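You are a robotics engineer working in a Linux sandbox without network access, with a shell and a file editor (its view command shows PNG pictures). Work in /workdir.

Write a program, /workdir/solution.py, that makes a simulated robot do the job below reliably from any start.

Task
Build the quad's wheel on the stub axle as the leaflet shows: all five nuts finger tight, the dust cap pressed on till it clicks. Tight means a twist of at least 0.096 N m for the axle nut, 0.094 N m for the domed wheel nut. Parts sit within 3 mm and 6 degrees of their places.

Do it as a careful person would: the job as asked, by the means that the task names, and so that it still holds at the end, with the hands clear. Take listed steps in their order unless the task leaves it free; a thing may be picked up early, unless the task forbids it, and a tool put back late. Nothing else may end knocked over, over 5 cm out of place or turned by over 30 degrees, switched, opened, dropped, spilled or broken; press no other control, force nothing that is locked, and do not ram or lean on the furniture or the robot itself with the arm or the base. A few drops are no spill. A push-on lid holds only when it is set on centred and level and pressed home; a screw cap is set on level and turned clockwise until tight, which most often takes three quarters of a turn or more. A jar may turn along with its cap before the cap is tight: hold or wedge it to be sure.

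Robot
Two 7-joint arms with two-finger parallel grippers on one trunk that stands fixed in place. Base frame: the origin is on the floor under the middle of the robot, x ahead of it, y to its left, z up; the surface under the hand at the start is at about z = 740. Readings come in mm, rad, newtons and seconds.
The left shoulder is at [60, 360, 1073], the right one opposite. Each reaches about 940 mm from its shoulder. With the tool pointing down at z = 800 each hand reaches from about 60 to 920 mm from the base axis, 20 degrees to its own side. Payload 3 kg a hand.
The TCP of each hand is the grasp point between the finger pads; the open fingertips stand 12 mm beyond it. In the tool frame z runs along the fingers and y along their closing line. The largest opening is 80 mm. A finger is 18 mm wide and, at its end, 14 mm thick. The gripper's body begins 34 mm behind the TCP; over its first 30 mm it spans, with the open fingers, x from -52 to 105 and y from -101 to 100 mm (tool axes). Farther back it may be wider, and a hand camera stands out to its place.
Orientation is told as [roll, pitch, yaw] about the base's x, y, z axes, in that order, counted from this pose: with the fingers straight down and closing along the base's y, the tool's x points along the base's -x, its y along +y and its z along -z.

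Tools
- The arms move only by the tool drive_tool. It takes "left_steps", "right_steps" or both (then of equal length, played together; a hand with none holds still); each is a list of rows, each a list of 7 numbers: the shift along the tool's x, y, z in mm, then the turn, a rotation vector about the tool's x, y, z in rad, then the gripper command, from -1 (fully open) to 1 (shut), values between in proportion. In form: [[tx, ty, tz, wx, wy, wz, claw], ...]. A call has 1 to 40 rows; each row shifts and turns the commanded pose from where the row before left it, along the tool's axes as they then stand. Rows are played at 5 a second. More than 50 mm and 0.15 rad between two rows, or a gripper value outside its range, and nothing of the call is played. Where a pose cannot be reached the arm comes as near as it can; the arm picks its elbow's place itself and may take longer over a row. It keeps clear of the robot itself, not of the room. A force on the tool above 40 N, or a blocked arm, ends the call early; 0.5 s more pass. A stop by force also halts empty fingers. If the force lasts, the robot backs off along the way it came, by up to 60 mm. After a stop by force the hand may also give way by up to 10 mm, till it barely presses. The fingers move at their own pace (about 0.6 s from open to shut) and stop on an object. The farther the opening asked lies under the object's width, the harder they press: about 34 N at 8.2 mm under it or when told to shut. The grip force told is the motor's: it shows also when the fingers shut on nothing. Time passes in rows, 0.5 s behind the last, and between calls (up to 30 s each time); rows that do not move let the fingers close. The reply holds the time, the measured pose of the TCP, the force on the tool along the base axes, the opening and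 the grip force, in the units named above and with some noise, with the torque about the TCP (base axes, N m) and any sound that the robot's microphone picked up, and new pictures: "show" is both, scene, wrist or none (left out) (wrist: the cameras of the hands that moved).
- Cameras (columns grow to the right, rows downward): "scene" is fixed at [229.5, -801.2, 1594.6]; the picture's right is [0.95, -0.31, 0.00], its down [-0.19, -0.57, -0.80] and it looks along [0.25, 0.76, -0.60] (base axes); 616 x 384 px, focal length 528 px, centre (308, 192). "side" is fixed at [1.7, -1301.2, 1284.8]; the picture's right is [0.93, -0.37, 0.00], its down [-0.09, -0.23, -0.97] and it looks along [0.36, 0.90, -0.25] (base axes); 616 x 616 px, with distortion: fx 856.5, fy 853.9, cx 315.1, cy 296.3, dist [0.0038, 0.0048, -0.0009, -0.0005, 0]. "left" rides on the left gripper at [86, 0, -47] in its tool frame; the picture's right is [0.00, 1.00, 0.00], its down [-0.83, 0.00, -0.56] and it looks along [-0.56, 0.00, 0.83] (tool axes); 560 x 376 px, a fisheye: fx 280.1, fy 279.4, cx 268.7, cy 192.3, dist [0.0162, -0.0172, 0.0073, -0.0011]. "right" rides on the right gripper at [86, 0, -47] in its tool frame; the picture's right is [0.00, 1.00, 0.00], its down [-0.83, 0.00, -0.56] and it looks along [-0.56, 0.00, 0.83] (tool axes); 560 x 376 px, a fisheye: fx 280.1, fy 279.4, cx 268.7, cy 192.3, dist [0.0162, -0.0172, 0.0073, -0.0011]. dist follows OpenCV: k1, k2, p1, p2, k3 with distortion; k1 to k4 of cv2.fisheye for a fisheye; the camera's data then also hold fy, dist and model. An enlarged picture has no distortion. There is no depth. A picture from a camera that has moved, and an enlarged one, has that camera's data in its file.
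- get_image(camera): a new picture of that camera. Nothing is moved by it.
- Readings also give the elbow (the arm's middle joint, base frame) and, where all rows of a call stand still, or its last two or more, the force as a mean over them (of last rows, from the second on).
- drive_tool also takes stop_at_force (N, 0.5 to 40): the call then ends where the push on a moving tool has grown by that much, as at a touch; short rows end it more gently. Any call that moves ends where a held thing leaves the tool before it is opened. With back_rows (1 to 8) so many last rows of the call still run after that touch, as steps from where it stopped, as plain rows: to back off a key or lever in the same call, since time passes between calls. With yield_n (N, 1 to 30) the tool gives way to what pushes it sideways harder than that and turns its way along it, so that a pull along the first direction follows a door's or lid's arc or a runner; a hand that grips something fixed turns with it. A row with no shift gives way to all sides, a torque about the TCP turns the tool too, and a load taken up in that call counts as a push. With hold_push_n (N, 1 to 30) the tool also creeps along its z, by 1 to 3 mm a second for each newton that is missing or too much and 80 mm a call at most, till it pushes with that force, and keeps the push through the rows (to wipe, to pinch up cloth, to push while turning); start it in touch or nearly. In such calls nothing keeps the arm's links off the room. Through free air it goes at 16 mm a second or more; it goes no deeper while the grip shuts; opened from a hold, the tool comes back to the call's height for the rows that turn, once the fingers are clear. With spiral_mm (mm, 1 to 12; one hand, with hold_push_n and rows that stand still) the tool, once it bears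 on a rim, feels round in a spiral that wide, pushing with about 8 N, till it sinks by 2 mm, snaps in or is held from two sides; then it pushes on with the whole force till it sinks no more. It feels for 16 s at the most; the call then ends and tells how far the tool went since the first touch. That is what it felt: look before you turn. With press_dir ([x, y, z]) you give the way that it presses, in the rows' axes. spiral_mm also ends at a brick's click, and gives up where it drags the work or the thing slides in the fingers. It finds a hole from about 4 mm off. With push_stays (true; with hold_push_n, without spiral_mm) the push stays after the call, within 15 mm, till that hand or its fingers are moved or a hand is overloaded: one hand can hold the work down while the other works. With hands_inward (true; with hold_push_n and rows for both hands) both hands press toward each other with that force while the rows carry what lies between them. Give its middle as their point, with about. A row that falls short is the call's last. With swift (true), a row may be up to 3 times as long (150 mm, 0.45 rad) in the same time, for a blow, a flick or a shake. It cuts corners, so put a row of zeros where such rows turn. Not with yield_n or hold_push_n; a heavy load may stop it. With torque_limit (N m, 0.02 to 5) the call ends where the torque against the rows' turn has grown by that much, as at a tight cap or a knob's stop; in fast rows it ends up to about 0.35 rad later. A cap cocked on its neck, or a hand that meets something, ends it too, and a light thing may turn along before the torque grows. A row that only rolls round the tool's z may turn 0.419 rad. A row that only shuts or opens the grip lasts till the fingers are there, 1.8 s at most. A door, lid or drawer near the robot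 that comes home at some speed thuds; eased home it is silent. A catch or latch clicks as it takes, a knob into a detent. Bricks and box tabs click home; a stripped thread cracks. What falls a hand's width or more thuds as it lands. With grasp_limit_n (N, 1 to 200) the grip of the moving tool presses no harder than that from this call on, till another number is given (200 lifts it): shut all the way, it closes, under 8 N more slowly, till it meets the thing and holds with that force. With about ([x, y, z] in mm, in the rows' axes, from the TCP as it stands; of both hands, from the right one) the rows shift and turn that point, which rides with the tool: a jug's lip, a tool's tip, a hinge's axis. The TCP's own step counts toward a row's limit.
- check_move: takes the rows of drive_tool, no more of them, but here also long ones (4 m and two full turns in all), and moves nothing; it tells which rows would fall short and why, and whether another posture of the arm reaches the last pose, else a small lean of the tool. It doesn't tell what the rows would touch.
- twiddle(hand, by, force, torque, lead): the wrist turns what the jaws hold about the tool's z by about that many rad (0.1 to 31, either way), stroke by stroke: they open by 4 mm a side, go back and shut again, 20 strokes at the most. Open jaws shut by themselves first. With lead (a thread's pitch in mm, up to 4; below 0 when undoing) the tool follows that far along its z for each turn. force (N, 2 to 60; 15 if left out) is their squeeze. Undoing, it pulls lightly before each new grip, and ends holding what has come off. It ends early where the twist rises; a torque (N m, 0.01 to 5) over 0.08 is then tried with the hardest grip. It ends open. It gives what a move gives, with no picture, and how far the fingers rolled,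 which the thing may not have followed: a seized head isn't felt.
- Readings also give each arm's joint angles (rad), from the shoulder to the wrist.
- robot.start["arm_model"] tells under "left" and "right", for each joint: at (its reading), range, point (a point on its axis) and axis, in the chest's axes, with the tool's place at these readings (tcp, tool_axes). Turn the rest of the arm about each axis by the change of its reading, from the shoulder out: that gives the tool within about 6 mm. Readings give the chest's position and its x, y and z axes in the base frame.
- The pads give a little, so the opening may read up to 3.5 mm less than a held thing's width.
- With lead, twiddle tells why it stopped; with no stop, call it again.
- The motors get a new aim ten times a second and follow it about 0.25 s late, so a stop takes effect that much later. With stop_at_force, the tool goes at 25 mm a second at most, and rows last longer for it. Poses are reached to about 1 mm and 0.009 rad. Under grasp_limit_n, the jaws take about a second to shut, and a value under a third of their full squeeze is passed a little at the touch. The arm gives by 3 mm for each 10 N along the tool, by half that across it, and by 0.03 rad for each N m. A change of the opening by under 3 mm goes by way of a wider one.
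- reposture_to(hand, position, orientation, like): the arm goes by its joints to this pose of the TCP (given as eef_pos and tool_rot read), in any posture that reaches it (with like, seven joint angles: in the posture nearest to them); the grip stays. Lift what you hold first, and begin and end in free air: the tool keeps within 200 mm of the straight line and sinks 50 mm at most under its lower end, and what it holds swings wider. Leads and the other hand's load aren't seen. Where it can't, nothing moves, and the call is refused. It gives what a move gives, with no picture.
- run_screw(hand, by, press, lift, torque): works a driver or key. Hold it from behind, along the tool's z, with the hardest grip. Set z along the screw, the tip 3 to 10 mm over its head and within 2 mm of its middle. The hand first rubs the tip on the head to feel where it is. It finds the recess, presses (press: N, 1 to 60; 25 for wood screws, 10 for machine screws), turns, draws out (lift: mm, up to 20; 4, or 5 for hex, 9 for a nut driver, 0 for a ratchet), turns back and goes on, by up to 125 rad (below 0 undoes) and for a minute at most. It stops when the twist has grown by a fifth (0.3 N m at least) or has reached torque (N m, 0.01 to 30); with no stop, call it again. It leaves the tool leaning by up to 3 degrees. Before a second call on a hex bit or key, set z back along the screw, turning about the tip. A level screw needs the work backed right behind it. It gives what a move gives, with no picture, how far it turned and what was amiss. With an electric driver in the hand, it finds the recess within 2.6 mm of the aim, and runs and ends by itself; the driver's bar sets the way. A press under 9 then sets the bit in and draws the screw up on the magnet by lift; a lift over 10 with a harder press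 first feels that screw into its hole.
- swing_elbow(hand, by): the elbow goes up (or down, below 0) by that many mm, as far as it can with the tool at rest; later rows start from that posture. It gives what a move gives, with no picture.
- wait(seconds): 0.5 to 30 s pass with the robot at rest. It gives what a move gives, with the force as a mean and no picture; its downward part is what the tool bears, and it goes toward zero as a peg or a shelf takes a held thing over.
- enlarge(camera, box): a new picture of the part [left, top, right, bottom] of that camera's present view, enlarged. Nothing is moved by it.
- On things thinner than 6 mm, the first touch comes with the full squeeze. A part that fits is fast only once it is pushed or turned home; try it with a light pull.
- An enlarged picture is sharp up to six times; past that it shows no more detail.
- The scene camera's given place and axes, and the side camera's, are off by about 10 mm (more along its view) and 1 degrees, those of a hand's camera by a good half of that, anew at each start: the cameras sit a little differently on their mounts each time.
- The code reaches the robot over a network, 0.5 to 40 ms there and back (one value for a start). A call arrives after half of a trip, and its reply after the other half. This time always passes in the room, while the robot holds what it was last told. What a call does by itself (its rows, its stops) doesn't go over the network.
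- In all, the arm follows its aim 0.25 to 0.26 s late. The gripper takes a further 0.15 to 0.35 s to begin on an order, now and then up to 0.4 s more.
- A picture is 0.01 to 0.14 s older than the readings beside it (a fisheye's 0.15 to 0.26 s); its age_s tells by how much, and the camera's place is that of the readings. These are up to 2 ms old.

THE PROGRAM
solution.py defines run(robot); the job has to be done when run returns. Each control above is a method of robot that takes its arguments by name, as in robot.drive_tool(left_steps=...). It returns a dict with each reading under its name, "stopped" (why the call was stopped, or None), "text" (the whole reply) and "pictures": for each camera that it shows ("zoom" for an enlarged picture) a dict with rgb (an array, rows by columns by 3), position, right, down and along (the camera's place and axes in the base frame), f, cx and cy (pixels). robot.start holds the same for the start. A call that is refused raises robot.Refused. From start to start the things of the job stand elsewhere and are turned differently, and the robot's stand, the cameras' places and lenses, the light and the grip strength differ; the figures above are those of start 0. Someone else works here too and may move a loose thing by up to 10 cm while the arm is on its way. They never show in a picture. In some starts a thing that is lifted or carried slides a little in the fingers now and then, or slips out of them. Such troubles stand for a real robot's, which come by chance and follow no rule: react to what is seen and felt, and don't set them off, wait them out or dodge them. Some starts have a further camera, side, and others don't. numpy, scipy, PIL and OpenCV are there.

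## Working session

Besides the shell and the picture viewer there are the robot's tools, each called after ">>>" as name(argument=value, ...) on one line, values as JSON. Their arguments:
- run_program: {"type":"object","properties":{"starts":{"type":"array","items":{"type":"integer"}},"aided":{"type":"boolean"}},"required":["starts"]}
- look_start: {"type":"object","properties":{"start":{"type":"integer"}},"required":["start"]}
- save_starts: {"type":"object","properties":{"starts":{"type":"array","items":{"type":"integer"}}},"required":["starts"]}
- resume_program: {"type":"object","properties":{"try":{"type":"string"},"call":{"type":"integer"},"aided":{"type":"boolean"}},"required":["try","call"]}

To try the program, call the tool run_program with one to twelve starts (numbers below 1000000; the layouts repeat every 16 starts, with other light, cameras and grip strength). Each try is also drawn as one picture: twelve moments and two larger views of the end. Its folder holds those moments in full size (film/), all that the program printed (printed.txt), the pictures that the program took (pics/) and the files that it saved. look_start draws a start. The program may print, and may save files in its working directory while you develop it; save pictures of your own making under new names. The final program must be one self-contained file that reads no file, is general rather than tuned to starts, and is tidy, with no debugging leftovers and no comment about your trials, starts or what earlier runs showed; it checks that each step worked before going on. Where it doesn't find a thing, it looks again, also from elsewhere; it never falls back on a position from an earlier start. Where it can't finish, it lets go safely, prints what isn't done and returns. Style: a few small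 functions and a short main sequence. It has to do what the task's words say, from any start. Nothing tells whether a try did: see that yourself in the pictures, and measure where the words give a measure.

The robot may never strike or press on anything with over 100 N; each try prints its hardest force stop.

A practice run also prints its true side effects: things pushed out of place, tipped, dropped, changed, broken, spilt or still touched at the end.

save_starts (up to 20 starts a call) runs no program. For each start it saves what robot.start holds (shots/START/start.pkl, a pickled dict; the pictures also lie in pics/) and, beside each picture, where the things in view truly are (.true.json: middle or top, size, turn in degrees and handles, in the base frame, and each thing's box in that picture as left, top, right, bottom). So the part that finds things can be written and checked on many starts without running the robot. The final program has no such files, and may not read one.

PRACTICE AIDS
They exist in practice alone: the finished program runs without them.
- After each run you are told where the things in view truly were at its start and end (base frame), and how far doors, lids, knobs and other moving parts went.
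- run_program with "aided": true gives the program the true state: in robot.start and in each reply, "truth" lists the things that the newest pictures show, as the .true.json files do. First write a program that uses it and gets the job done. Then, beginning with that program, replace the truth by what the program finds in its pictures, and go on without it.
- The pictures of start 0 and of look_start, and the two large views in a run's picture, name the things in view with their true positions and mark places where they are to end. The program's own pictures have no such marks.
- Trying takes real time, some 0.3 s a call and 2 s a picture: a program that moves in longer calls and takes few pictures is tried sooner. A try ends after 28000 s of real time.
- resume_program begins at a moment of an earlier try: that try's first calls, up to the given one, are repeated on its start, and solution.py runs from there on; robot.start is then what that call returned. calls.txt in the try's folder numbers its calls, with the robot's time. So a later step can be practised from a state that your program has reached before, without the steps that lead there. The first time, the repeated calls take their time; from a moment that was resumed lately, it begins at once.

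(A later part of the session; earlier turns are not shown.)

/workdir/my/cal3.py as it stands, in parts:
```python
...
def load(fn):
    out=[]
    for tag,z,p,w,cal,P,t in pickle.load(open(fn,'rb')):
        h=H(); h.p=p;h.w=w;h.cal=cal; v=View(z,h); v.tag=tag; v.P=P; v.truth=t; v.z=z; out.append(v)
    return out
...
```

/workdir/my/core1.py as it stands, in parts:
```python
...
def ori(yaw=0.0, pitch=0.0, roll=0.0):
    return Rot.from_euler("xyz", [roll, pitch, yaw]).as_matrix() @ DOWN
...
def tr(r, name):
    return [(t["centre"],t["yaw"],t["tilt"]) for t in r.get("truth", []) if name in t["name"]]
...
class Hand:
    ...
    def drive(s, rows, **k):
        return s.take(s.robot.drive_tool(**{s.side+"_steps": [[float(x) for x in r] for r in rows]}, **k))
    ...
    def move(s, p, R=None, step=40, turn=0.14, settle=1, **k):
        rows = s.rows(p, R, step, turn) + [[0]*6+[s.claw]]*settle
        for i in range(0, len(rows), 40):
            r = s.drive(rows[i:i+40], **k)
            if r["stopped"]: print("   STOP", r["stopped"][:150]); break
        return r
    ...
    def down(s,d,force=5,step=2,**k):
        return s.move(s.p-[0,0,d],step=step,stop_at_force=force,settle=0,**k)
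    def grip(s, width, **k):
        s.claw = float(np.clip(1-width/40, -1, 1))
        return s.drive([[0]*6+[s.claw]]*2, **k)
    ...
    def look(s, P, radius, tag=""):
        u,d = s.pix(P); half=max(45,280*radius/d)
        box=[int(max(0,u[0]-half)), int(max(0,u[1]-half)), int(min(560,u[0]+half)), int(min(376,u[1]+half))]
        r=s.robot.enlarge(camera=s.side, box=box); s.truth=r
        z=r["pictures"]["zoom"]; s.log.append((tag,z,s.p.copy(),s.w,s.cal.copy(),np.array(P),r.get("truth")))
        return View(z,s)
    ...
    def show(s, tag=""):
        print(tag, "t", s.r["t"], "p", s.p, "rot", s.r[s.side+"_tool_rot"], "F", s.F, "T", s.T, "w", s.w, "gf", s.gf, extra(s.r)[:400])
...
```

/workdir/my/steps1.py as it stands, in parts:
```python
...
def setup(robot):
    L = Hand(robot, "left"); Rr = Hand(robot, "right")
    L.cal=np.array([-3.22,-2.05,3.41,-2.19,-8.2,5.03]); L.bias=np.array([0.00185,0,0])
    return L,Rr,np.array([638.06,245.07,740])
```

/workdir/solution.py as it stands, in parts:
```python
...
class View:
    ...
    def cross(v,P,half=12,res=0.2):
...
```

```bash
cd /workdir; cat > my/t8.py <<'E'
def run(robot):
    L,Rr,A=setup(robot)
    Rr.move([500,-300,1050], ori())
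    T=robot.start["truth"]
    jobs=[]
    for t in T:
        c=np.array(t["centre"])
        if "rim" in t["name"]: jobs.append(("disc",c,17,0,22) if t["tilt"]>90 else ("dish",c,6,58,80))
        if "tyre" in t["name"]: jobs.append(("tyre",c,33,60,80))
    for name,c,tip,w0,w1 in jobs:
        if np.hypot(c[0]-60,c[1]-360)>790: print("skip",name); continue
        R=ori(0)
        L.grip(w0); L.move([*c[:2],900],R); L.move([*c[:2],740+tip+12+30],R); L.move([*c[:2],740+tip+12],R,step=5,stop_at_force=8)
        L.show(name+" in"); L.grip(w1); L.drive([[0]*6+[L.claw]]*4); L.show("spread")
        L.move(L.p+[0,0,10],step=3); L.move(L.p+[0,0,50],step=15,settle=4); L.show("lifted")
        L.look(L.p-[0,0,20],80,name); print(tr(L.truth,"tyre" if name=="tyre" else "rim"))
        p=L.p.copy(); L.move(p+[-40,0,0]); L.move(p,settle=4); L.show("shaken")
        L.look(L.p-[0,0,20],80,name); print(tr(L.truth,"tyre" if name=="tyre" else "rim"))
        L.move(L.p-[0,0,50],step=15,stop_at_force=20); L.down(12); L.show("down"); L.grip(w0); L.move([*L.p[:2],900])
    pickle.dump(L.log,open("log.pkl","wb"))
E
cat my/core1.py my/steps1.py my/t8.py > solution.py
```

```text
(no output)
```

>>> run_program(starts=[0,2,3], aided=true)

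```text
start 0: the program ran to its end; ended at 81 s after 49 calls; force stops 0; side effects: none; picture: runs/011_start0/film.png
truly, at the start (base frame, mm): brass collar middle [431.0, 367.0, 744.0], turned 159.0 degrees; distance tube middle [490.0, 541.0, 750.0], turned -158.0 degrees; wheel bearing middle [492.0, 210.0, 745.0], turned -63.0 degrees; wheel bearing middle [528.0, 333.0, 745.0], turned 34.0 degrees; wheel hub middle [741.0, -82.0, 766.0], turned 13.0 degrees; red rim half middle [722.0, 75.0, 751.0], turned -69.0 degrees; red rim half middle [534.0, 95.0, 751.0], turned 162.0 degrees; knobbly tyre middle [678.0, 509.0, 769.0], turned -23.0 degrees; axle nut middle [734.0, 197.0, 745.0], turned -86.0 degrees; domed wheel nut middle [454.0, -18.0, 754.0], turned -3.0 degrees; domed wheel nut middle [519.0, -107.0, 754.0], turned 13.0 degrees; domed wheel nut middle [449.0, -57.0, 754.0], turned -112.0 degrees; domed wheel nut middle [612.0, -50.0, 754.0], turned 119.0 degrees; black dust cap middle [758.0, 278.0, 753.0], turned -7.0 degrees; copper-wound armature middle [698.0, -187.0, 809.0], turned -90.0 degrees; brass brush holder middle [521.0, -162.0, 747.0], turned 5.0 degrees
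truly, at the end (base frame, mm): brass collar middle [431.0, 367.0, 744.0], turned 159.0 degrees; distance tube middle [490.0, 541.0, 750.0], turned -158.0 degrees; wheel bearing middle [492.0, 210.0, 745.0], turned -63.0 degrees; wheel bearing middle [528.0, 333.0, 745.0], turned 34.0 degrees; wheel hub middle [741.0, -82.0, 766.0], turned 13.0 degrees; red rim half middle [661.0, 21.0, 751.0], turned -71.0 degrees; red rim half middle [535.0, 94.0, 751.0], turned 162.0 degrees; knobbly tyre middle [678.0, 510.0, 769.0], turned -23.0 degrees; axle nut middle [734.0, 197.0, 745.0], turned -86.0 degrees; domed wheel nut middle [454.0, -18.0, 754.0], turned -3.0 degrees; domed wheel nut middle [519.0, -107.0, 754.0], turned 13.0 degrees; domed wheel nut middle [449.0, -57.0, 754.0], turned -112.0 degrees; domed wheel nut middle [612.0, -50.0, 754.0], turned 119.0 degrees; black dust cap middle [758.0, 278.0, 753.0], turned -7.0 degrees; motor bearing middle [458.0, -332.0, 745.0], turned -90.0 degrees; brown brush plate middle [553.0, -307.0, 744.0], turned -80.0 degrees
-0.04  0.01 -0.03] w 22.1 gf 0.2 
lifted t 16.4 p [722.2  73.7 829.5] rot [0.0, 0.0, 0.0] F [ 0.   0.5 -0.4] T [ 0.02 -0.02  0.04] w 22.1 gf 0.1 
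[([661.0, 21.0, 751.0], -71.0, 180), ([534.0, 95.0, 751.0], 162.0, 0)]
shaken t 18.9 p [720.3  76.4 830.4] rot [0.0, 0.0, 0.0] F [-0.6  0.3  0. ] T [ 0.01 -0.02  0.03] w 22.1 gf 0.1 
[([661.0, 21.0, 751.0], -71.0, 180), ([534.0, 95.0, 751.0], 162.0, 0)]
down t 23.3 p [720.8  73.4 766.1] rot [0.0, 0.0, 0.0] F [-0.6  0.  -0.5] T [ 0.02 -0.01 -0.01] w 22.1 gf 0.0 
dish in t 32.5 p [536.2  96.5 759.6] rot [0.0, 0.0, 0.0] F [-0.3  1.2  0.2] T [ 0.02 -0.03 -0.01] w 57.7 gf 0.1 
spread t 39.5 p [536.1  96.8 759.4] rot [0.002, 0.0, 0.0] F [-0.3  0.  -1.1] T [ 0.   -0.09  0.04] w 68.7 gf 0.2 
lifted t 43.1 p [537.3  97.1 818.6] rot [0.0, 0.0, 0.0] F [-0.1  0.  -3. ] T [ 0.01 -0.01  0.02] w 68.7 gf 0.1 
[([661.0, 21.0, 751.0], -71.0, 180), ([535.0, 97.0, 811.0], 162.0, 0)]
shaken t 45.8 p [536.9  96.4 818. ] rot [0.0, 0.0, 0.0] F [ 0.8  0.5 -2.6] T [0.02 0.01 0.02] w 68.7 gf 0.0 
[([661.0, 21.0, 751.0], -71.0, 180), ([535.0, 96.0, 810.0], 162.0, 0)]
   STOP stopped in row 5 (left hand): the force on the tool changed by as much as was asked; the commanded pose now lies on the row's line, as far along as th
down t 50.1 p [537.1  93.9 759.1] rot [0.002, 0.0, 0.0] F [ 0.5  0.5 -1.1] T [ 0.05  0.01 -0.01] w 68.7 gf 0.1 stopped in row 5 (left hand): the force on the tool changed by as much as was asked; the commanded pose now lies on the row's line, as far along as the tool got
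tyre in t 60.5 p [679.  509.5 786.4] rot [0.002, 0.0, 0.0] F [-0.1  0.2  0.2] T [ 0.   -0.02  0.  ] w 60.3 gf 0.1 
spread t 67.5 p [678.9 509.5 786.4] rot [-0.007, 0.004, 0.0] F [-0.3 -1.  -1.1] T [ 0.    0.02 -0.03] w 76.1 gf 0.1 
lifted t 71.1 p [677.5 510.3 843.6] rot [-0.007, 0.004, 0.0] F [-0.2 -1.3 -4.4] T [0.   0.01 0.05] w 76.1 gf 0.1 
[([676.0, 510.0, 826.0], -23.0, 0)]
shaken t 73.5 p [677.6 511.  844.4] rot [-0.007, 0.004, 0.0] F [-0.1 -0.4 -5. ] T [0.   0.01 0.  ] w 76.1 gf 0.0 
[([676.0, 511.0, 827.0], -23.0, 0)]
   STOP stopped in row 6 (left hand): the force on the tool changed by as much as was asked; the commanded pose now lies on the row's line, as far along as th
down t 78.0 p [678.8 509.7 786.5] rot [-0.007, 0.002, -0.002] F [ 0.1 -0.9 -0.5] T [-0.04  0.   -0.05] w 76.1 gf 0.1 stopped in row 6 (left hand): the force on the tool changed by as much as was asked; the commanded pose now lies on the row's line, as far along as the tool got

start 2: the program ran to its end; ended at 87 s after 49 calls; force stops 0; side effects: none; picture: runs/011_start2/film.png
truly, at the start (base frame, mm): brass collar middle [766.0, 240.0, 744.0], turned -161.0 degrees; distance tube middle [461.0, 354.0, 750.0], turned 11.0 degrees; wheel bearing middle [508.0, 245.0, 745.0], turned 177.0 degrees; wheel bearing middle [472.0, 191.0, 745.0], turned 24.0 degrees; wheel hub middle [517.0, -77.0, 766.0], turned -96.0 degrees; red rim half middle [732.0, 60.0, 751.0], turned -86.0 degrees; red rim half middle [573.0, 62.0, 751.0], turned -87.0 degrees; knobbly tyre middle [671.0, 468.0, 769.0], turned 97.0 degrees; axle nut middle [543.0, 176.0, 745.0], turned -15.0 degrees; domed wheel nut middle [553.0, 214.0, 754.0], turned 86.0 degrees; domed wheel nut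 middle [442.0, 104.0, 754.0], turned -175.0 degrees; domed wheel nut middle [751.0, 177.0, 754.0], turned 9.0 degrees; domed wheel nut middle [660.0, -61.0, 754.0], turned 43.0 degrees; black dust cap middle [760.0, -98.0, 753.0], turned 128.0 degrees; brass brush holder middle [461.0, -162.0, 747.0], turned -10.0 degrees; brass brush holder middle [521.0, -162.0, 747.0], turned 5.0 degrees
truly, at the end (base frame, mm): brass collar middle [766.0, 240.0, 744.0], turned -161.0 degrees; distance tube middle [461.0, 354.0, 750.0], turned 11.0 degrees; wheel bearing middle [508.0, 245.0, 745.0], turned 177.0 degrees; wheel bearing middle [472.0, 191.0, 745.0], turned 24.0 degrees; wheel hub middle [517.0, -77.0, 766.0], turned -96.0 degrees; red rim half middle [732.0, 60.0, 751.0], turned -85.0 degrees; red rim half middle [573.0, 61.0, 751.0], turned -87.0 degrees; knobbly tyre middle [672.0, 468.0, 769.0], turned 96.0 degrees; axle nut middle [543.0, 176.0, 745.0], turned -15.0 degrees; domed wheel nut middle [553.0, 214.0, 754.0], turned 86.0 degrees; domed wheel nut middle [442.0, 104.0, 754.0], turned -175.0 degrees; domed wheel nut middle [751.0, 177.0, 754.0], turned 9.0 degrees; domed wheel nut middle [660.0, -61.0, 754.0], turned 43.0 degrees; black dust cap middle [760.0, -98.0, 753.0], turned 128.0 degrees; motor bearing middle [458.0, -332.0, 745.0], turned -90.0 degrees; brown brush plate middle [553.0, -307.0, 744.0], turned -80.0 degrees

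[([731.0, 60.0, 809.0], -85.0, 180), ([573.0, 62.0, 751.0], -87.0, 0)]
   STOP stopped in row 6 (left hand): the force on the tool changed by as much as was asked; the commanded pose now lies on the row's line, as far along as th
down t 28.2 p [732.2  60.  769. ] rot [0.0, 0.0, 0.0] F [ 1.  -1.2 -0.6] T [ 0.06  0.09 -0.01] w 14.0 gf 0.0 stopped in row 6 (left hand): the force on the tool changed by as much as was asked; the commanded pose now lies on the row's line, as far along as the tool got
dish in t 37.5 p [573.1  61.  757.8] rot [0.0, 0.0, 0.0] F [-0.6 -0.4 -0.3] T [0.02 0.01 0.01] w 58.7 gf 0.0 
spread t 44.5 p [573.2  60.9 757.7] rot [-0.002, 0.0, 0.0] F [ 0.6 -0.7 -0.1] T [-0.1   0.03  0.01] w 68.2 gf 0.0 
lifted t 48.2 p [572.5  61.2 816.4] rot [0.0, 0.0, 0.0] F [-0.2 -0.3 -2.1] T [ 0.01  0.03 -0.03] w 68.2 gf 0.0 
[([732.0, 60.0, 751.0], -85.0, 180), ([572.0, 61.0, 810.0], -87.0, 0)]
shaken t 50.6 p [572.2  61.1 816.6] rot [0.0, 0.0, 0.0] F [ 0.1 -0.3 -1.8] T [-0.02 -0.01 -0.02] w 68.2 gf 0.0 
[([732.0, 60.0, 751.0], -85.0, 180), ([572.0, 61.0, 810.0], -87.0, 0)]
   STOP stopped in row 6 (left hand): the force on the tool changed by as much as was asked; the commanded pose now lies on the row's line, as far along as th
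down t 55.3 p [573.3  61.1 757.7] rot [-0.002, 0.0, 0.0] F [-0.3  0.3  0.2] T [-0.11  0.    0.  ] w 68.2 gf 0.0 stopped in row 6 (left hand): the force on the tool changed by as much as was asked; the commanded pose now lies on the row's line, as far along as the tool got
tyre in t 65.5 p [671.4 467.5 786.1] rot [0.002, 0.001, 0.007] F [-0.4  0.7  0.1] T [-0.01  0.    0.  ] w 59.9 gf 0.1 
spread t 72.6 p [671.1 468.5 785.9] rot [-0.003, 0.002, 0.005] F [ 0.5 -1.2 -0.7] T [0.2  0.11 0.03] w 74.7 gf 0.1 
lifted t 76.2 p [671.4 468.1 845. ] rot [-0.003, 0.004, 0.005] F [-0.5  0.5 -4.5] T [0.01 0.   0.01] w 74.8 gf 0.0 
[([671.0, 468.0, 828.0], 96.0, 0)]
shaken t 78.9 p [671.  468.2 844.9] rot [-0.003, 0.004, 0.005] F [-0.1  1.1 -4.4] T [ 0.02 -0.03 -0.04] w 74.8 gf 0.0 
[([671.0, 468.0, 828.0], 96.0, 0)]
   STOP stopped in row 6 (left hand): the force on the tool changed by as much as was asked; the commanded pose now lies on the row's line, as far along as th
down t 83.5 p [672.1 468.2 785.8] rot [-0.003, 0.002, 0.005] F [-1.7 -0.6  1.8] T [-0.45  0.   -0.1 ] w 74.7 gf 0.1 stopped in row 6 (left hand): the force on the tool changed by as much as was asked; the commanded pose now lies on the row's line, as far along as the tool got

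start 3: the program ran to its end; ended at 59 s after 33 calls; force stops 0; side effects: none; picture: runs/011_start3/film.png
truly, at the start (base frame, mm): brass collar middle [536.0, 207.0, 744.0], turned 136.0 degrees; distance tube middle [527.0, 268.0, 750.0], turned 161.0 degrees; wheel bearing middle [513.0, 410.0, 745.0], turned -174.0 degrees; wheel bearing middle [578.0, -157.0, 745.0], turned -164.0 degrees; wheel hub middle [803.0, -133.0, 766.0], turned 176.0 degrees; red rim half middle [826.0, 77.0, 751.0], turned -100.0 degrees; red rim half middle [659.0, -37.0, 751.0], turned -96.0 degrees; knobbly tyre middle [736.0, 382.0, 769.0], turned 157.0 degrees; axle nut middle [569.0, 396.0, 745.0], turned 100.0 degrees; domed wheel nut middle [495.0, 42.0, 754.0], turned 151.0 degrees; domed wheel nut middle [511.0, 125.0, 754.0], turned -87.0 degrees; domed wheel nut middle [577.0, 150.0, 754.0], turned -106.0 degrees; domed wheel nut middle [707.0, -154.0, 754.0], turned -157.0 degrees; black dust cap middle [702.0, 77.0, 753.0], turned 89.0 degrees; copper-wound armature middle [748.0, -237.0, 809.0], turned -90.0 degrees; brass brush holder middle [571.0, -266.0, 747.0], turned -20.0 degrees
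truly, at the end (base frame, mm): brass collar middle [536.0, 207.0, 744.0], turned 136.0 degrees; distance tube middle [527.0, 268.0, 750.0], turned 161.0 degrees; wheel bearing middle [513.0, 410.0, 745.0], turned -174.0 degrees; wheel bearing middle [578.0, -157.0, 745.0], turned -164.0 degrees; wheel hub middle [803.0, -133.0, 766.0], turned 176.0 degrees; red rim half middle [826.0, 77.0, 751.0], turned -100.0 degrees; red rim half middle [658.0, -38.0, 751.0], turned -96.0 degrees; knobbly tyre middle [736.0, 382.0, 769.0], turned 157.0 degrees; axle nut middle [569.0, 396.0, 745.0], turned 100.0 degrees; domed wheel nut middle [495.0, 42.0, 754.0], turned 151.0 degrees; domed wheel nut middle [511.0, 125.0, 754.0], turned -87.0 degrees; domed wheel nut middle [577.0, 150.0, 754.0], turned -106.0 degrees; domed wheel nut middle [707.0, -154.0, 754.0], turned -157.0 degrees; black dust cap middle [702.0, 77.0, 753.0], turned 89.0 degrees; brass brush holder middle [511.0, -267.0, 747.0], turned 10.0 degrees; brass brush holder middle [571.0, -266.0, 747.0], turned -20.0 degrees
skip disc
dish in t 9.1 p [658.5 -37.  759.7] rot [0.0, 0.0, 0.0] F [0.  0.5 0.2] T [ 0.02  0.   -0.02] w 58.1 gf 0.1 
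spread t 16.1 p [658.5 -37.  759.7] rot [0.0, 0.0, 0.0] F [-0.7 -0.4 -0.7] T [-0.13 -0.01 -0.02] w 67.8 gf 0.1 
lifted t 19.8 p [657.3 -37.6 819.7] rot [0.0, 0.0, 0.0] F [-0.3  0.2 -2.1] T [ 0.   -0.03  0.  ] w 67.8 gf 0.1 
[([826.0, 77.0, 751.0], -100.0, 180), ([657.0, -38.0, 811.0], -96.0, 0)]
shaken t 22.3 p [657.9 -36.2 820.5] rot [0.0, 0.0, 0.0] F [ 0.5 -0.7 -2.8] T [ 0.01  0.   -0.01] w 67.8 gf 0.1 
[([826.0, 77.0, 751.0], -100.0, 180), ([658.0, -36.0, 812.0], -96.0, 0)]
   STOP stopped in row 6 (left hand): the force on the tool changed by as much as was asked; the commanded pose now lies on the row's line, as far along as th
down t 27.1 p [658.6 -38.9 759.7] rot [0.0, 0.0, 0.0] F [-0.5  0.3 -0.2] T [-0.06 -0.04 -0.02] w 67.8 gf 0.0 stopped in row 6 (left hand): the force on the tool changed by as much as was asked; the commanded pose now lies on the row's line, as far along as the tool got
tyre in t 37.7 p [736.8 381.7 784.4] rot [-0.002, 0.002, 0.005] F [-0.2 -0.7 -0.7] T [0.   0.01 0.01] w 60.1 gf 0.1 
spread t 44.8 p [736.7 381.8 784.4] rot [-0.002, 0.002, 0.007] F [-1.4  0.9 -0.1] T [-0.01  0.01 -0.03] w 75.7 gf 0.0 
lifted t 48.5 p [737.3 381.7 843. ] rot [-0.002, 0.002, 0.005] F [-0.4 -0.2 -4.1] T [0.01 0.06 0.01] w 75.7 gf 0.1 
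[([736.0, 382.0, 827.0], 157.0, 0)]
shaken t 51.0 p [736.4 382.2 841.8] rot [-0.002, 0.002, 0.005] F [ 0.7 -0.2 -4.2] T [ 0.   -0.01  0.01] w 75.7 gf 0.1 
[([736.0, 382.0, 826.0], 157.0, 0)]
   STOP stopped in row 6 (left hand): the force on the tool changed by as much as was asked; the commanded pose now lies on the row's line, as far along as th
down t 55.6 p [737.3 381.9 784.4] rot [-0.002, 0.0, 0.005] F [ 0.1  0.1 -0.1] T [-0.01  0.05 -0.02] w 75.7 gf 0.1 stopped in row 6 (left hand): the force on the tool changed by as much as was asked; the commanded pose now lies on the row's line, as far along as the tool got
```

```bash
cd /workdir; ls -la --time-style=full-iso runs/01[1-3]*/printed.txt
```

```text
-rw-r--r-- 1 agent agent 2691 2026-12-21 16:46:11.850715726 +0000 runs/011_start0/printed.txt
-rw-r--r-- 1 agent agent 3010 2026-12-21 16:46:21.865184242 +0000 runs/011_start2/printed.txt
-rw-r--r-- 1 agent agent 2007 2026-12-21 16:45:49.985183143 +0000 runs/011_start3/printed.txt
```

```bash
cd /workdir; python3 - <<'E'
import pickle,numpy as np
np.set_printoptions(precision=3,suppress=True,linewidth=200)
for i in range(16):
    s=pickle.load(open(f'shots/{i}/start.pkl','rb'))
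    o=[]
    for side in ('left','right'):
        z=s['pictures'][side]; p=np.array(s[side+'_eef_pos'])
        o+=[np.array(z['position'])-p, np.array(z['along']), round(z['f'],1), round(z['cx']),round(z['cy'])]
    print(i,s['left_eef_pos'],s['right_eef_pos'],*o[:5],s['chest position'])
print(s['arm_model']['right']['range'],s['arm_model']['right']['axis'][0],s['arm_model']['right']['axis'][6],s['arm_model']['right']['point'][0])
E
head -c 700 runs/011_start0/printed.txt; cat runs/011_start0/calls.txt | head -12
```

```text
0 [375.1, 380.7, 1082.5] [539.0, -38.5, 1093.6] [-86.   -0.7  47.2] [ 0.563 -0.001 -0.827] 280.1 269 192 [-0.1, -0.1, 1073.1]
1 [425.4, 318.9, 1084.6] [520.7, -100.5, 1089.1] [-85.    0.1  47.3] [ 0.563  0.001 -0.827] 280.1 269 192 [0.1, 0.1, 1072.9]
2 [580.9, 358.1, 1116.5] [409.0, -32.8, 1061.7] [-86.3  -0.5  47.3] [ 0.563 -0.001 -0.827] 280.1 269 192 [-0.3, -0.1, 1073.0]
3 [606.4, 286.5, 1054.5] [622.7, -270.1, 1075.7] [-85.   -0.1  47.5] [ 0.564 -0.001 -0.826] 280.1 269 192 [-0.1, -0.1, 1073.2]
4 [532.5, 389.7, 1076.0] [648.0, -107.9, 1069.9] [-85.1   1.   47.3] [ 0.563  0.    -0.827] 280.1 269 192 [-0.1, 0.1, 1073.0]
5 [593.8, 368.7, 1085.3] [596.4, -238.5, 1062.0] [-85.2  -0.6  47. ] [ 0.564  0.    -0.826] 280.1 269 192 [-0.0, 0.1, 1073.0]
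6 [450.8, 273.2, 1033.8] [645.9, -207.2, 1044.3] [-85.3   0.7  47.4] [ 0.562  0.    -0.827] 280.1 269 192 [-0.2, 0.0, 1073.2]
7 [580.7, 300.5, 1063.5] [634.7, -172.7, 1046.1] [-85.3  -0.6  47.6] [ 0.562  0.001 -0.827] 280.1 269 192 [-0.1, -0.1, 1073.0]
8 [610.6, 305.7, 1057.8] [625.5, -173.2, 1113.0] [-86.   -0.6  47.6] [ 0.562 -0.    -0.827] 280.1 269 192 [0.1, 0.1, 1073.2]
9 [398.4, 351.3, 1095.0] [553.1, -112.5, 1024.2] [-85.   -0.2  47.4] [ 0.562 -0.001 -0.827] 280.1 269 192 [-0.0, 0.1, 1073.1]
10 [522.3, 420.4, 1023.7] [531.3, -52.6, 1114.3] [-85.7  -1.1  47.3] [ 0.562  0.    -0.827] 280.1 269 192 [-0.1, -0.0, 1073.0]
11 [466.2, 253.0, 1076.7] [635.9, -156.6, 1049.3] [-86.   -0.7  47.4] [ 0.564  0.001 -0.826] 280.1 269 192 [-0.1, 0.0, 1073.0]
12 [435.8, 378.0, 1048.0] [593.0, -36.5, 1076.6] [-86.2  -0.6  47.3] [ 0.562  0.    -0.827] 280.1 269 192 [-0.1, 0.0, 1073.0]
13 [424.3, 300.4, 1089.4] [515.8, -119.8, 1052.0] [-85.8   0.5  47.3] [ 0.562  0.001 -0.827] 280.1 269 192 [0.0, -0.1, 1073.0]
14 [453.0, 432.6, 1118.6] [484.9, 17.4, 1066.6] [-86.9  -0.6  47.3] [ 0.562  0.    -0.827] 280.1 269 192 [0.2, -0.2, 1073.0]
15 [387.7, 338.5, 1066.6] [654.1, -176.1, 1025.7] [-85.2   0.3  47.3] [ 0.562 -0.001 -0.827] 280.1 269 192 [-0.1, -0.0, 1072.9]
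[[-2.86234, 2.86234], [-1.72788, 1.72788], [-2.86234, 2.86234], [0.10472, 3.03687], [-2.86234, 2.86234], [-0.57596, 3.12414], [-3.64774, 2.07694]] [0.0, 0.0, 1.0] [0.0001, 0.0, -1.0] [60.0, -360.0, 0.0]
disc in t 10.2 p [721.8  72.3 770.1] rot [0.0, 0.0, 0.0] F [ 0.4 -0.7 -0.1] T [ 0.   -0.01  0.02] w 0.0 gf 26.3 
spread t 12.8 p [721.8  72.3 770.1] rot [0.0, 0.0, 0.0] F [-0.7  0.  -0.3] T [-0.04  0.01 -0.03] w 22.1 gf 0.2 
lifted t 16.4 p [722.2  73.7 829.5] rot [0.0, 0.0, 0.0] F [ 0.   0.5 -0.4] T [ 0.02 -0.02  0.04] w 22.1 gf 0.1 
[([661.0, 21.0, 751.0], -71.0, 180), ([534.0, 95.0, 751.0], 162.0, 0)]
shaken t 18.9 p [720.3  76.4 830.4] rot [0.0, 0.0, 0.0] F [-0.6  0.3  0. ] T [ 0.01 -0.02  0.03] w 22.1 gf 0.1 
[([661.0, 21.0, 751.0], -71.0, 180), ([534.0, 95.0, 751.0], 162.0, 0)]
down t 23.3 p [720.8  73.4 766.1] rot [0.0, 0.0, 0.0] F [-0.6  0.  -0.5] T [ 0.02 -0.01 -0.01] w 22.1 gf 0.0 1 2.2 s drive_tool
2 3.7 s drive_tool
3 7.0 s drive_tool
4 8.3 s drive_tool
5 10.2 s drive_tool
6 11.5 s drive_tool
7 12.8 s drive_tool
8 14.3 s drive_tool
9 16.4 s drive_tool
10 16.4 s enlarge
11 17.4 s drive_tool
12 18.9 s drive_tool
```

View /workdir/runs/011_start0/film.png

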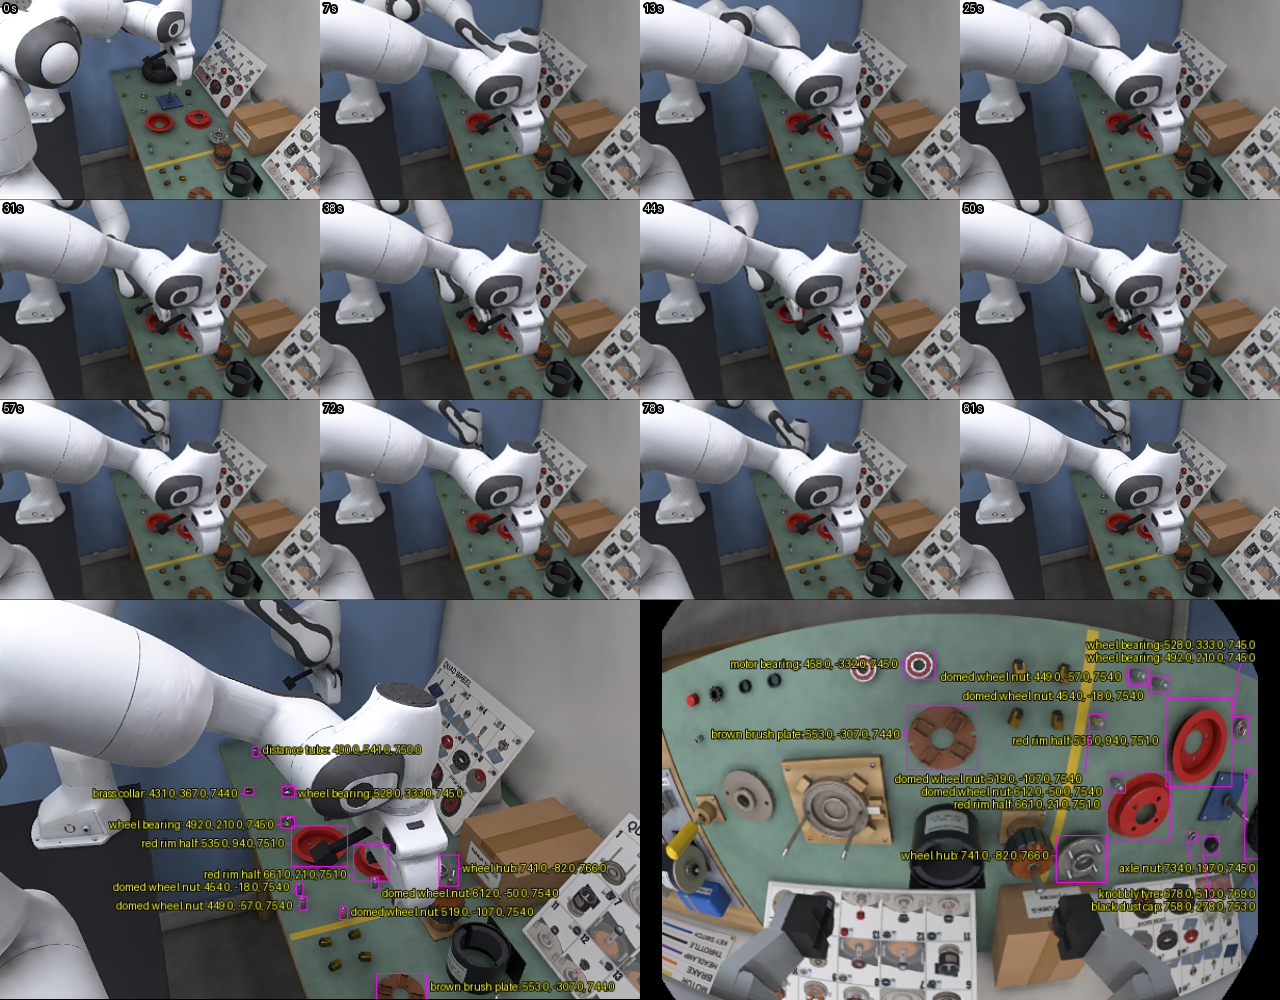

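```bash
cd /workdir; mkdir -p src; cat > src/a_core.py <<'E'
"""Builds the quad's wheel on its stub axle, guided by the wrist cameras and the force readings.

Lengths are in mm, angles in rad, forces in N. Places are in the base frame.
"""
from dataclasses import dataclass

import cv2
import numpy as np
from scipy import ndimage
from scipy.optimize import least_squares
from scipy.spatial.transform import Rotation

UP = np.array([0.0, 0.0, 1.0])
DOWN = np.diag([-1.0, 1.0, -1.0])               # tool axes with the fingers straight down
TIP = 12.0                                      # the fingertips beyond the TCP
LENS = np.array([86.0, 0.0, -47.0])             # the wrist camera's place, in tool axes
LENS_AXES = np.array([[0, 1, 0], [-0.8265, 0, -0.5629], [-0.5629, 0, 0.8265]]).T
LENS_PITCH = 0.598                              # the angle between its view and the fingers


class Trouble(Exception):
    """A step did not work."""


def rot(vector):
    return Rotation.from_rotvec(vector).as_matrix()


def heading(angle):
    return np.array([np.cos(angle), np.sin(angle), 0.0])


def attitude(yaw, lean=(0, 0, 0)):
    """Tool axes for a turn about the vertical and then a lean (a level rotation vector)."""
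    return rot(lean) @ rot(yaw * UP) @ DOWN


def lean_to(direction, angle):
    """The lean that swings the fingertips by `angle` toward the compass `direction`."""
    return angle * np.cross(heading(direction), UP)


def nearest(angle, to, period):
    return to + (angle - to + period / 2) % period - period / 2


def apart(a, b):
    return float(np.hypot(a[0] - b[0], a[1] - b[1]))


# ---------------------------------------------------------------- pictures and hands

class View:
    """An enlarged wrist picture with the pose it was taken from."""

    def __init__(self, picture, hand):
        self.rgb, self.f = picture["rgb"], picture["f"]
        self.centre = np.array([picture["cx"], picture["cy"]])
        axes = np.array([picture["right"], picture["down"], picture["along"]]).T
        self.R = Rotation.from_matrix(axes @ LENS_AXES.T).as_matrix()
        self.tcp, self.width, self.error = hand.tcp, hand.width, hand.error
        self.log = cv2.GaussianBlur(np.log(self.rgb.astype(np.float32) + 25), (0, 0), 0.8)

    def pose(self):
        """The lens's place and axes, corrected by the calibrated mounting error."""
        R = rot([*self.error[6:] / 1000, 0]) @ self.R
        return self.tcp + R @ (LENS + self.error[:3]), R @ LENS_AXES @ rot(self.error[3:6] / 1000)

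    def project(self, points):
        place, axes = self.pose()
        seen = (points - place) @ axes
        return self.centre + self.f * seen[..., :2] / np.maximum(seen[..., 2:], 1e-3)

    def sample(self, image, points, outside=0):
        """The values of `image` at a two-dimensional array of points in the room."""
        pixel = np.clip(self.project(points), -9, 9999).astype(np.float32)
        return cv2.remap(image, pixel[..., 0], pixel[..., 1], cv2.INTER_LINEAR, borderValue=[outside] * 4)


class Hand:
    def __init__(self, robot, side):
        self.robot, self.side, self.sign = robot, side, 1 if side == "left" else -1
        self.shoulder = np.add(robot.start["chest position"], robot.start["arm_model"][side]["point"][0])
        self.error = np.zeros(8)                # camera shift and turn, tilt of the pose readings
        self.claw = -1.0
        self.read(robot.start)

    def read(self, reply):
        self.tcp = np.array(reply[self.side + "_eef_pos"], float)
        self.R = Rotation.from_euler("xyz", reply[self.side + "_tool_rot"]).as_matrix() @ DOWN
        self.force = np.array(reply[self.side + "_ft_force"])
        self.width = reply[self.side + "_width"]
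        swing = np.cross(-UP, self.R[:, 2])
        self.lean = swing / np.sinc(np.arccos(min(1.0, -self.R[2, 2])) / np.pi)
        level = rot(-self.lean) @ self.R @ DOWN
        wrist = self.bearing(self.tcp) + self.sign * reply[self.side + "_joint angles"][6]
        self.yaw = nearest(np.arctan2(level[1, 0], level[0, 0]), wrist, 2 * np.pi)
        return reply

    def bearing(self, place):
        return np.arctan2(place[1] - self.shoulder[1], place[0] - self.shoulder[0])

    def reaches(self, tcp, yaw=None, lean=(0, 0, 0), spare=15):
        along = attitude(0, lean)[:, 2]
        flange = tcp - 207 * along - self.shoulder
        inward = (flange[:2] @ along[:2]) * along - flange * [1, 1, 0]
        stretch = np.linalg.norm(flange + 88 * inward / np.linalg.norm(inward))
        wrist = 0 if yaw is None else self.sign * (yaw - self.bearing(tcp))
        return 250 < stretch < 719 - spare and -3.4 < wrist < 1.8

    def drive(self, rows, **options):
        """Plays the rows; tells whether they were stopped."""
        for first in range(0, len(rows), 40):
            steps = [[*map(float, row), self.claw] for row in rows[first:first + 40]]
            if self.read(self.robot.drive_tool(**{self.side + "_steps": steps}, **options))["stopped"]:
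                return True
        return False

    def move(self, tcp, yaw=None, lean=(0, 0, 0), step=40, rest=1, **options):
        """Goes straight to a pose; tells whether it was stopped."""
        start = np.r_[self.tcp, self.yaw, self.lean]
        way = np.r_[tcp, self.yaw if yaw is None else yaw, lean] - start
        count = int(max(np.linalg.norm(way[:3]) / step, (abs(way[3]) + np.linalg.norm(way[4:])) / 0.14)) + 1
        rows, R = [], self.R
        for done in range(1, count + 1):
            pose = start + way * done / count
            after = attitude(pose[3], pose[4:])
            rows.append([*R.T @ way[:3] / count, *Rotation.from_matrix(R.T @ after).as_rotvec()])
            R = after
        return self.drive(rows + [[0] * 6] * rest, **options)

    def trim(self, tcp, yaw=None, lean=(0, 0, 0), within=0.45):
        """Nudges the hand until the readings show it at the pose."""
        yaw = self.yaw if yaw is None else yaw
        for _ in range(8):
            miss = tcp - self.tcp
            if np.linalg.norm(miss * [1, 1, 0.6]) < within and abs(yaw - self.yaw) < 0.012:
                break
            self.move(self.tcp + 0.8 * miss, yaw, lean)

    def grip(self, width):
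        self.claw = float(np.clip(1 - width / 40, -1, 1))
        self.drive([[0] * 6] * 2)

    def look(self, place, radius):
        """An enlarged picture of the surroundings of a place."""
        seen = ((place - self.tcp) @ self.R - LENS - self.error[:3]) @ LENS_AXES
        off = np.hypot(seen[0], seen[1])
        middle = (269, 192) + 280 * np.arctan2(off, seen[2]) * seen[:2] / max(off, 1e-6)
        half = int(np.clip(280 * np.arctan2(radius, np.linalg.norm(seen)), 45, 188))
        left, top = np.clip(middle - half, 0, (560 - 2 * half, 376 - 2 * half)).astype(int).tolist()
        reply = self.robot.enlarge(camera=self.side, box=[left, top, left + 2 * half, top + 2 * half])
        return View(reply["pictures"]["zoom"], self)

    def point_camera(self, place, distance, yaw, pitch=0.0, roll=0.0):
        """Takes the camera to `distance` from a place, looking at it; tells whether it got there."""
        lean = lean_to(yaw, -pitch) + lean_to(yaw + np.pi / 2, roll)
        tcp = place - attitude(yaw, lean) @ (LENS + distance * LENS_AXES[:, 2])
        return self.reaches(tcp, yaw, lean) and not self.move(tcp, yaw, lean, rest=3)

E
cat > my/dev.py <<'E'

# ---- dev only
import pickle
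np.set_printoptions(precision=2,suppress=True,linewidth=170)
LOG=[]; TAG=[""]; TRUTH={}
_look=Hand.look
class _Spy:
    def __init__(s,robot): s.r=robot; s.start=robot.start; s.last=robot.start; s.Refused=robot.Refused
    def __getattr__(s,k):
        f=getattr(s.r,k)
        def g(**a):
            s.last=f(**a); return s.last
        return g
def look(self,place,radius):
    v=_look(self,place,radius); r=self.robot.last
    LOG.append(dict(tag=TAG[0],pic=r["pictures"]["zoom"],tcp=self.tcp,width=self.width,error=self.error.copy(),place=np.array(place),truth=r.get("truth"),t=r["t"],side=self.side))
    return v
Hand.look=look
def dump():
    for e in LOG:
        if "jpg" not in e["pic"]:
            e["pic"]=dict(e["pic"]); e["pic"]["jpg"]=cv2.imencode(".png",e["pic"].pop("rgb"))[1]
    pickle.dump(LOG,open("log.pkl","wb"))
E
cat > my/t9.py <<'E'
def run(robot):
    robot=_Spy(robot)
    L,Rr=Hand(robot,"left"),Hand(robot,"right")
    Rr.move([450,-420,1080],0)
    TAG[0]="survey"
    for x,y,yaw in ((520,370,0),(520,150,0),(520,-60,0),(760,-60,-np.pi),(760,150,-np.pi),(760,370,-np.pi)):
        P=np.array([x,y,740.])
        ok=L.point_camera(P,350,yaw,LENS_PITCH); L.look(P,400)
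        print(x,y,ok,L.tcp,L.yaw,L.lean,robot.last["t"])
    dump()
E
cat src/a_core.py my/dev.py my/t9.py > solution.py; python3 - <<'E'
import sys; sys.path.insert(0,'/workdir')
import pickle, solution as S, numpy as np
class R: start=pickle.load(open('/workdir/shots/0/start.pkl','rb'))
L=S.Hand(R,'left'); print(L.shoulder,L.yaw,L.lean)
print(S.attitude(0,S.lean_to(0,0.3))[:,2], S.attitude(0,S.lean_to(0,-S.LENS_PITCH))@S.LENS_AXES[:,2])
for x,y,yaw in ((520,370,0),(520,150,0),(520,-60,0),(760,-60,-np.pi),(760,150,-np.pi),(760,370,-np.pi)):
    lean=S.lean_to(yaw,-S.LENS_PITCH); tcp=np.array([x,y,740])-S.attitude(yaw,lean)@(S.LENS+350*S.LENS_AXES[:,2]); print(tcp,L.reaches(tcp,yaw,lean))
for a in (0,15,25,35):
    print(a,max(r for r in range(500,1000) if L.reaches(np.array([60+r,360,750.]),0,S.lean_to(0,np.radians(a)),spare=0)))
E
```

```text
[  59.9  359.9 1073.1] 0.0 [ 0. -0.  0.]
[ 0.3   0.   -0.96] [-0.  0. -1.]
[ 564.65  370.   1002.73] True
[ 564.65  150.   1002.73] True
[ 564.65  -60.   1002.73] True
[ 715.35  -60.   1002.73] True
[ 715.35  150.   1002.73] True
[ 715.35  370.   1002.73] True
0 797
15 842
25 865
35 880
```

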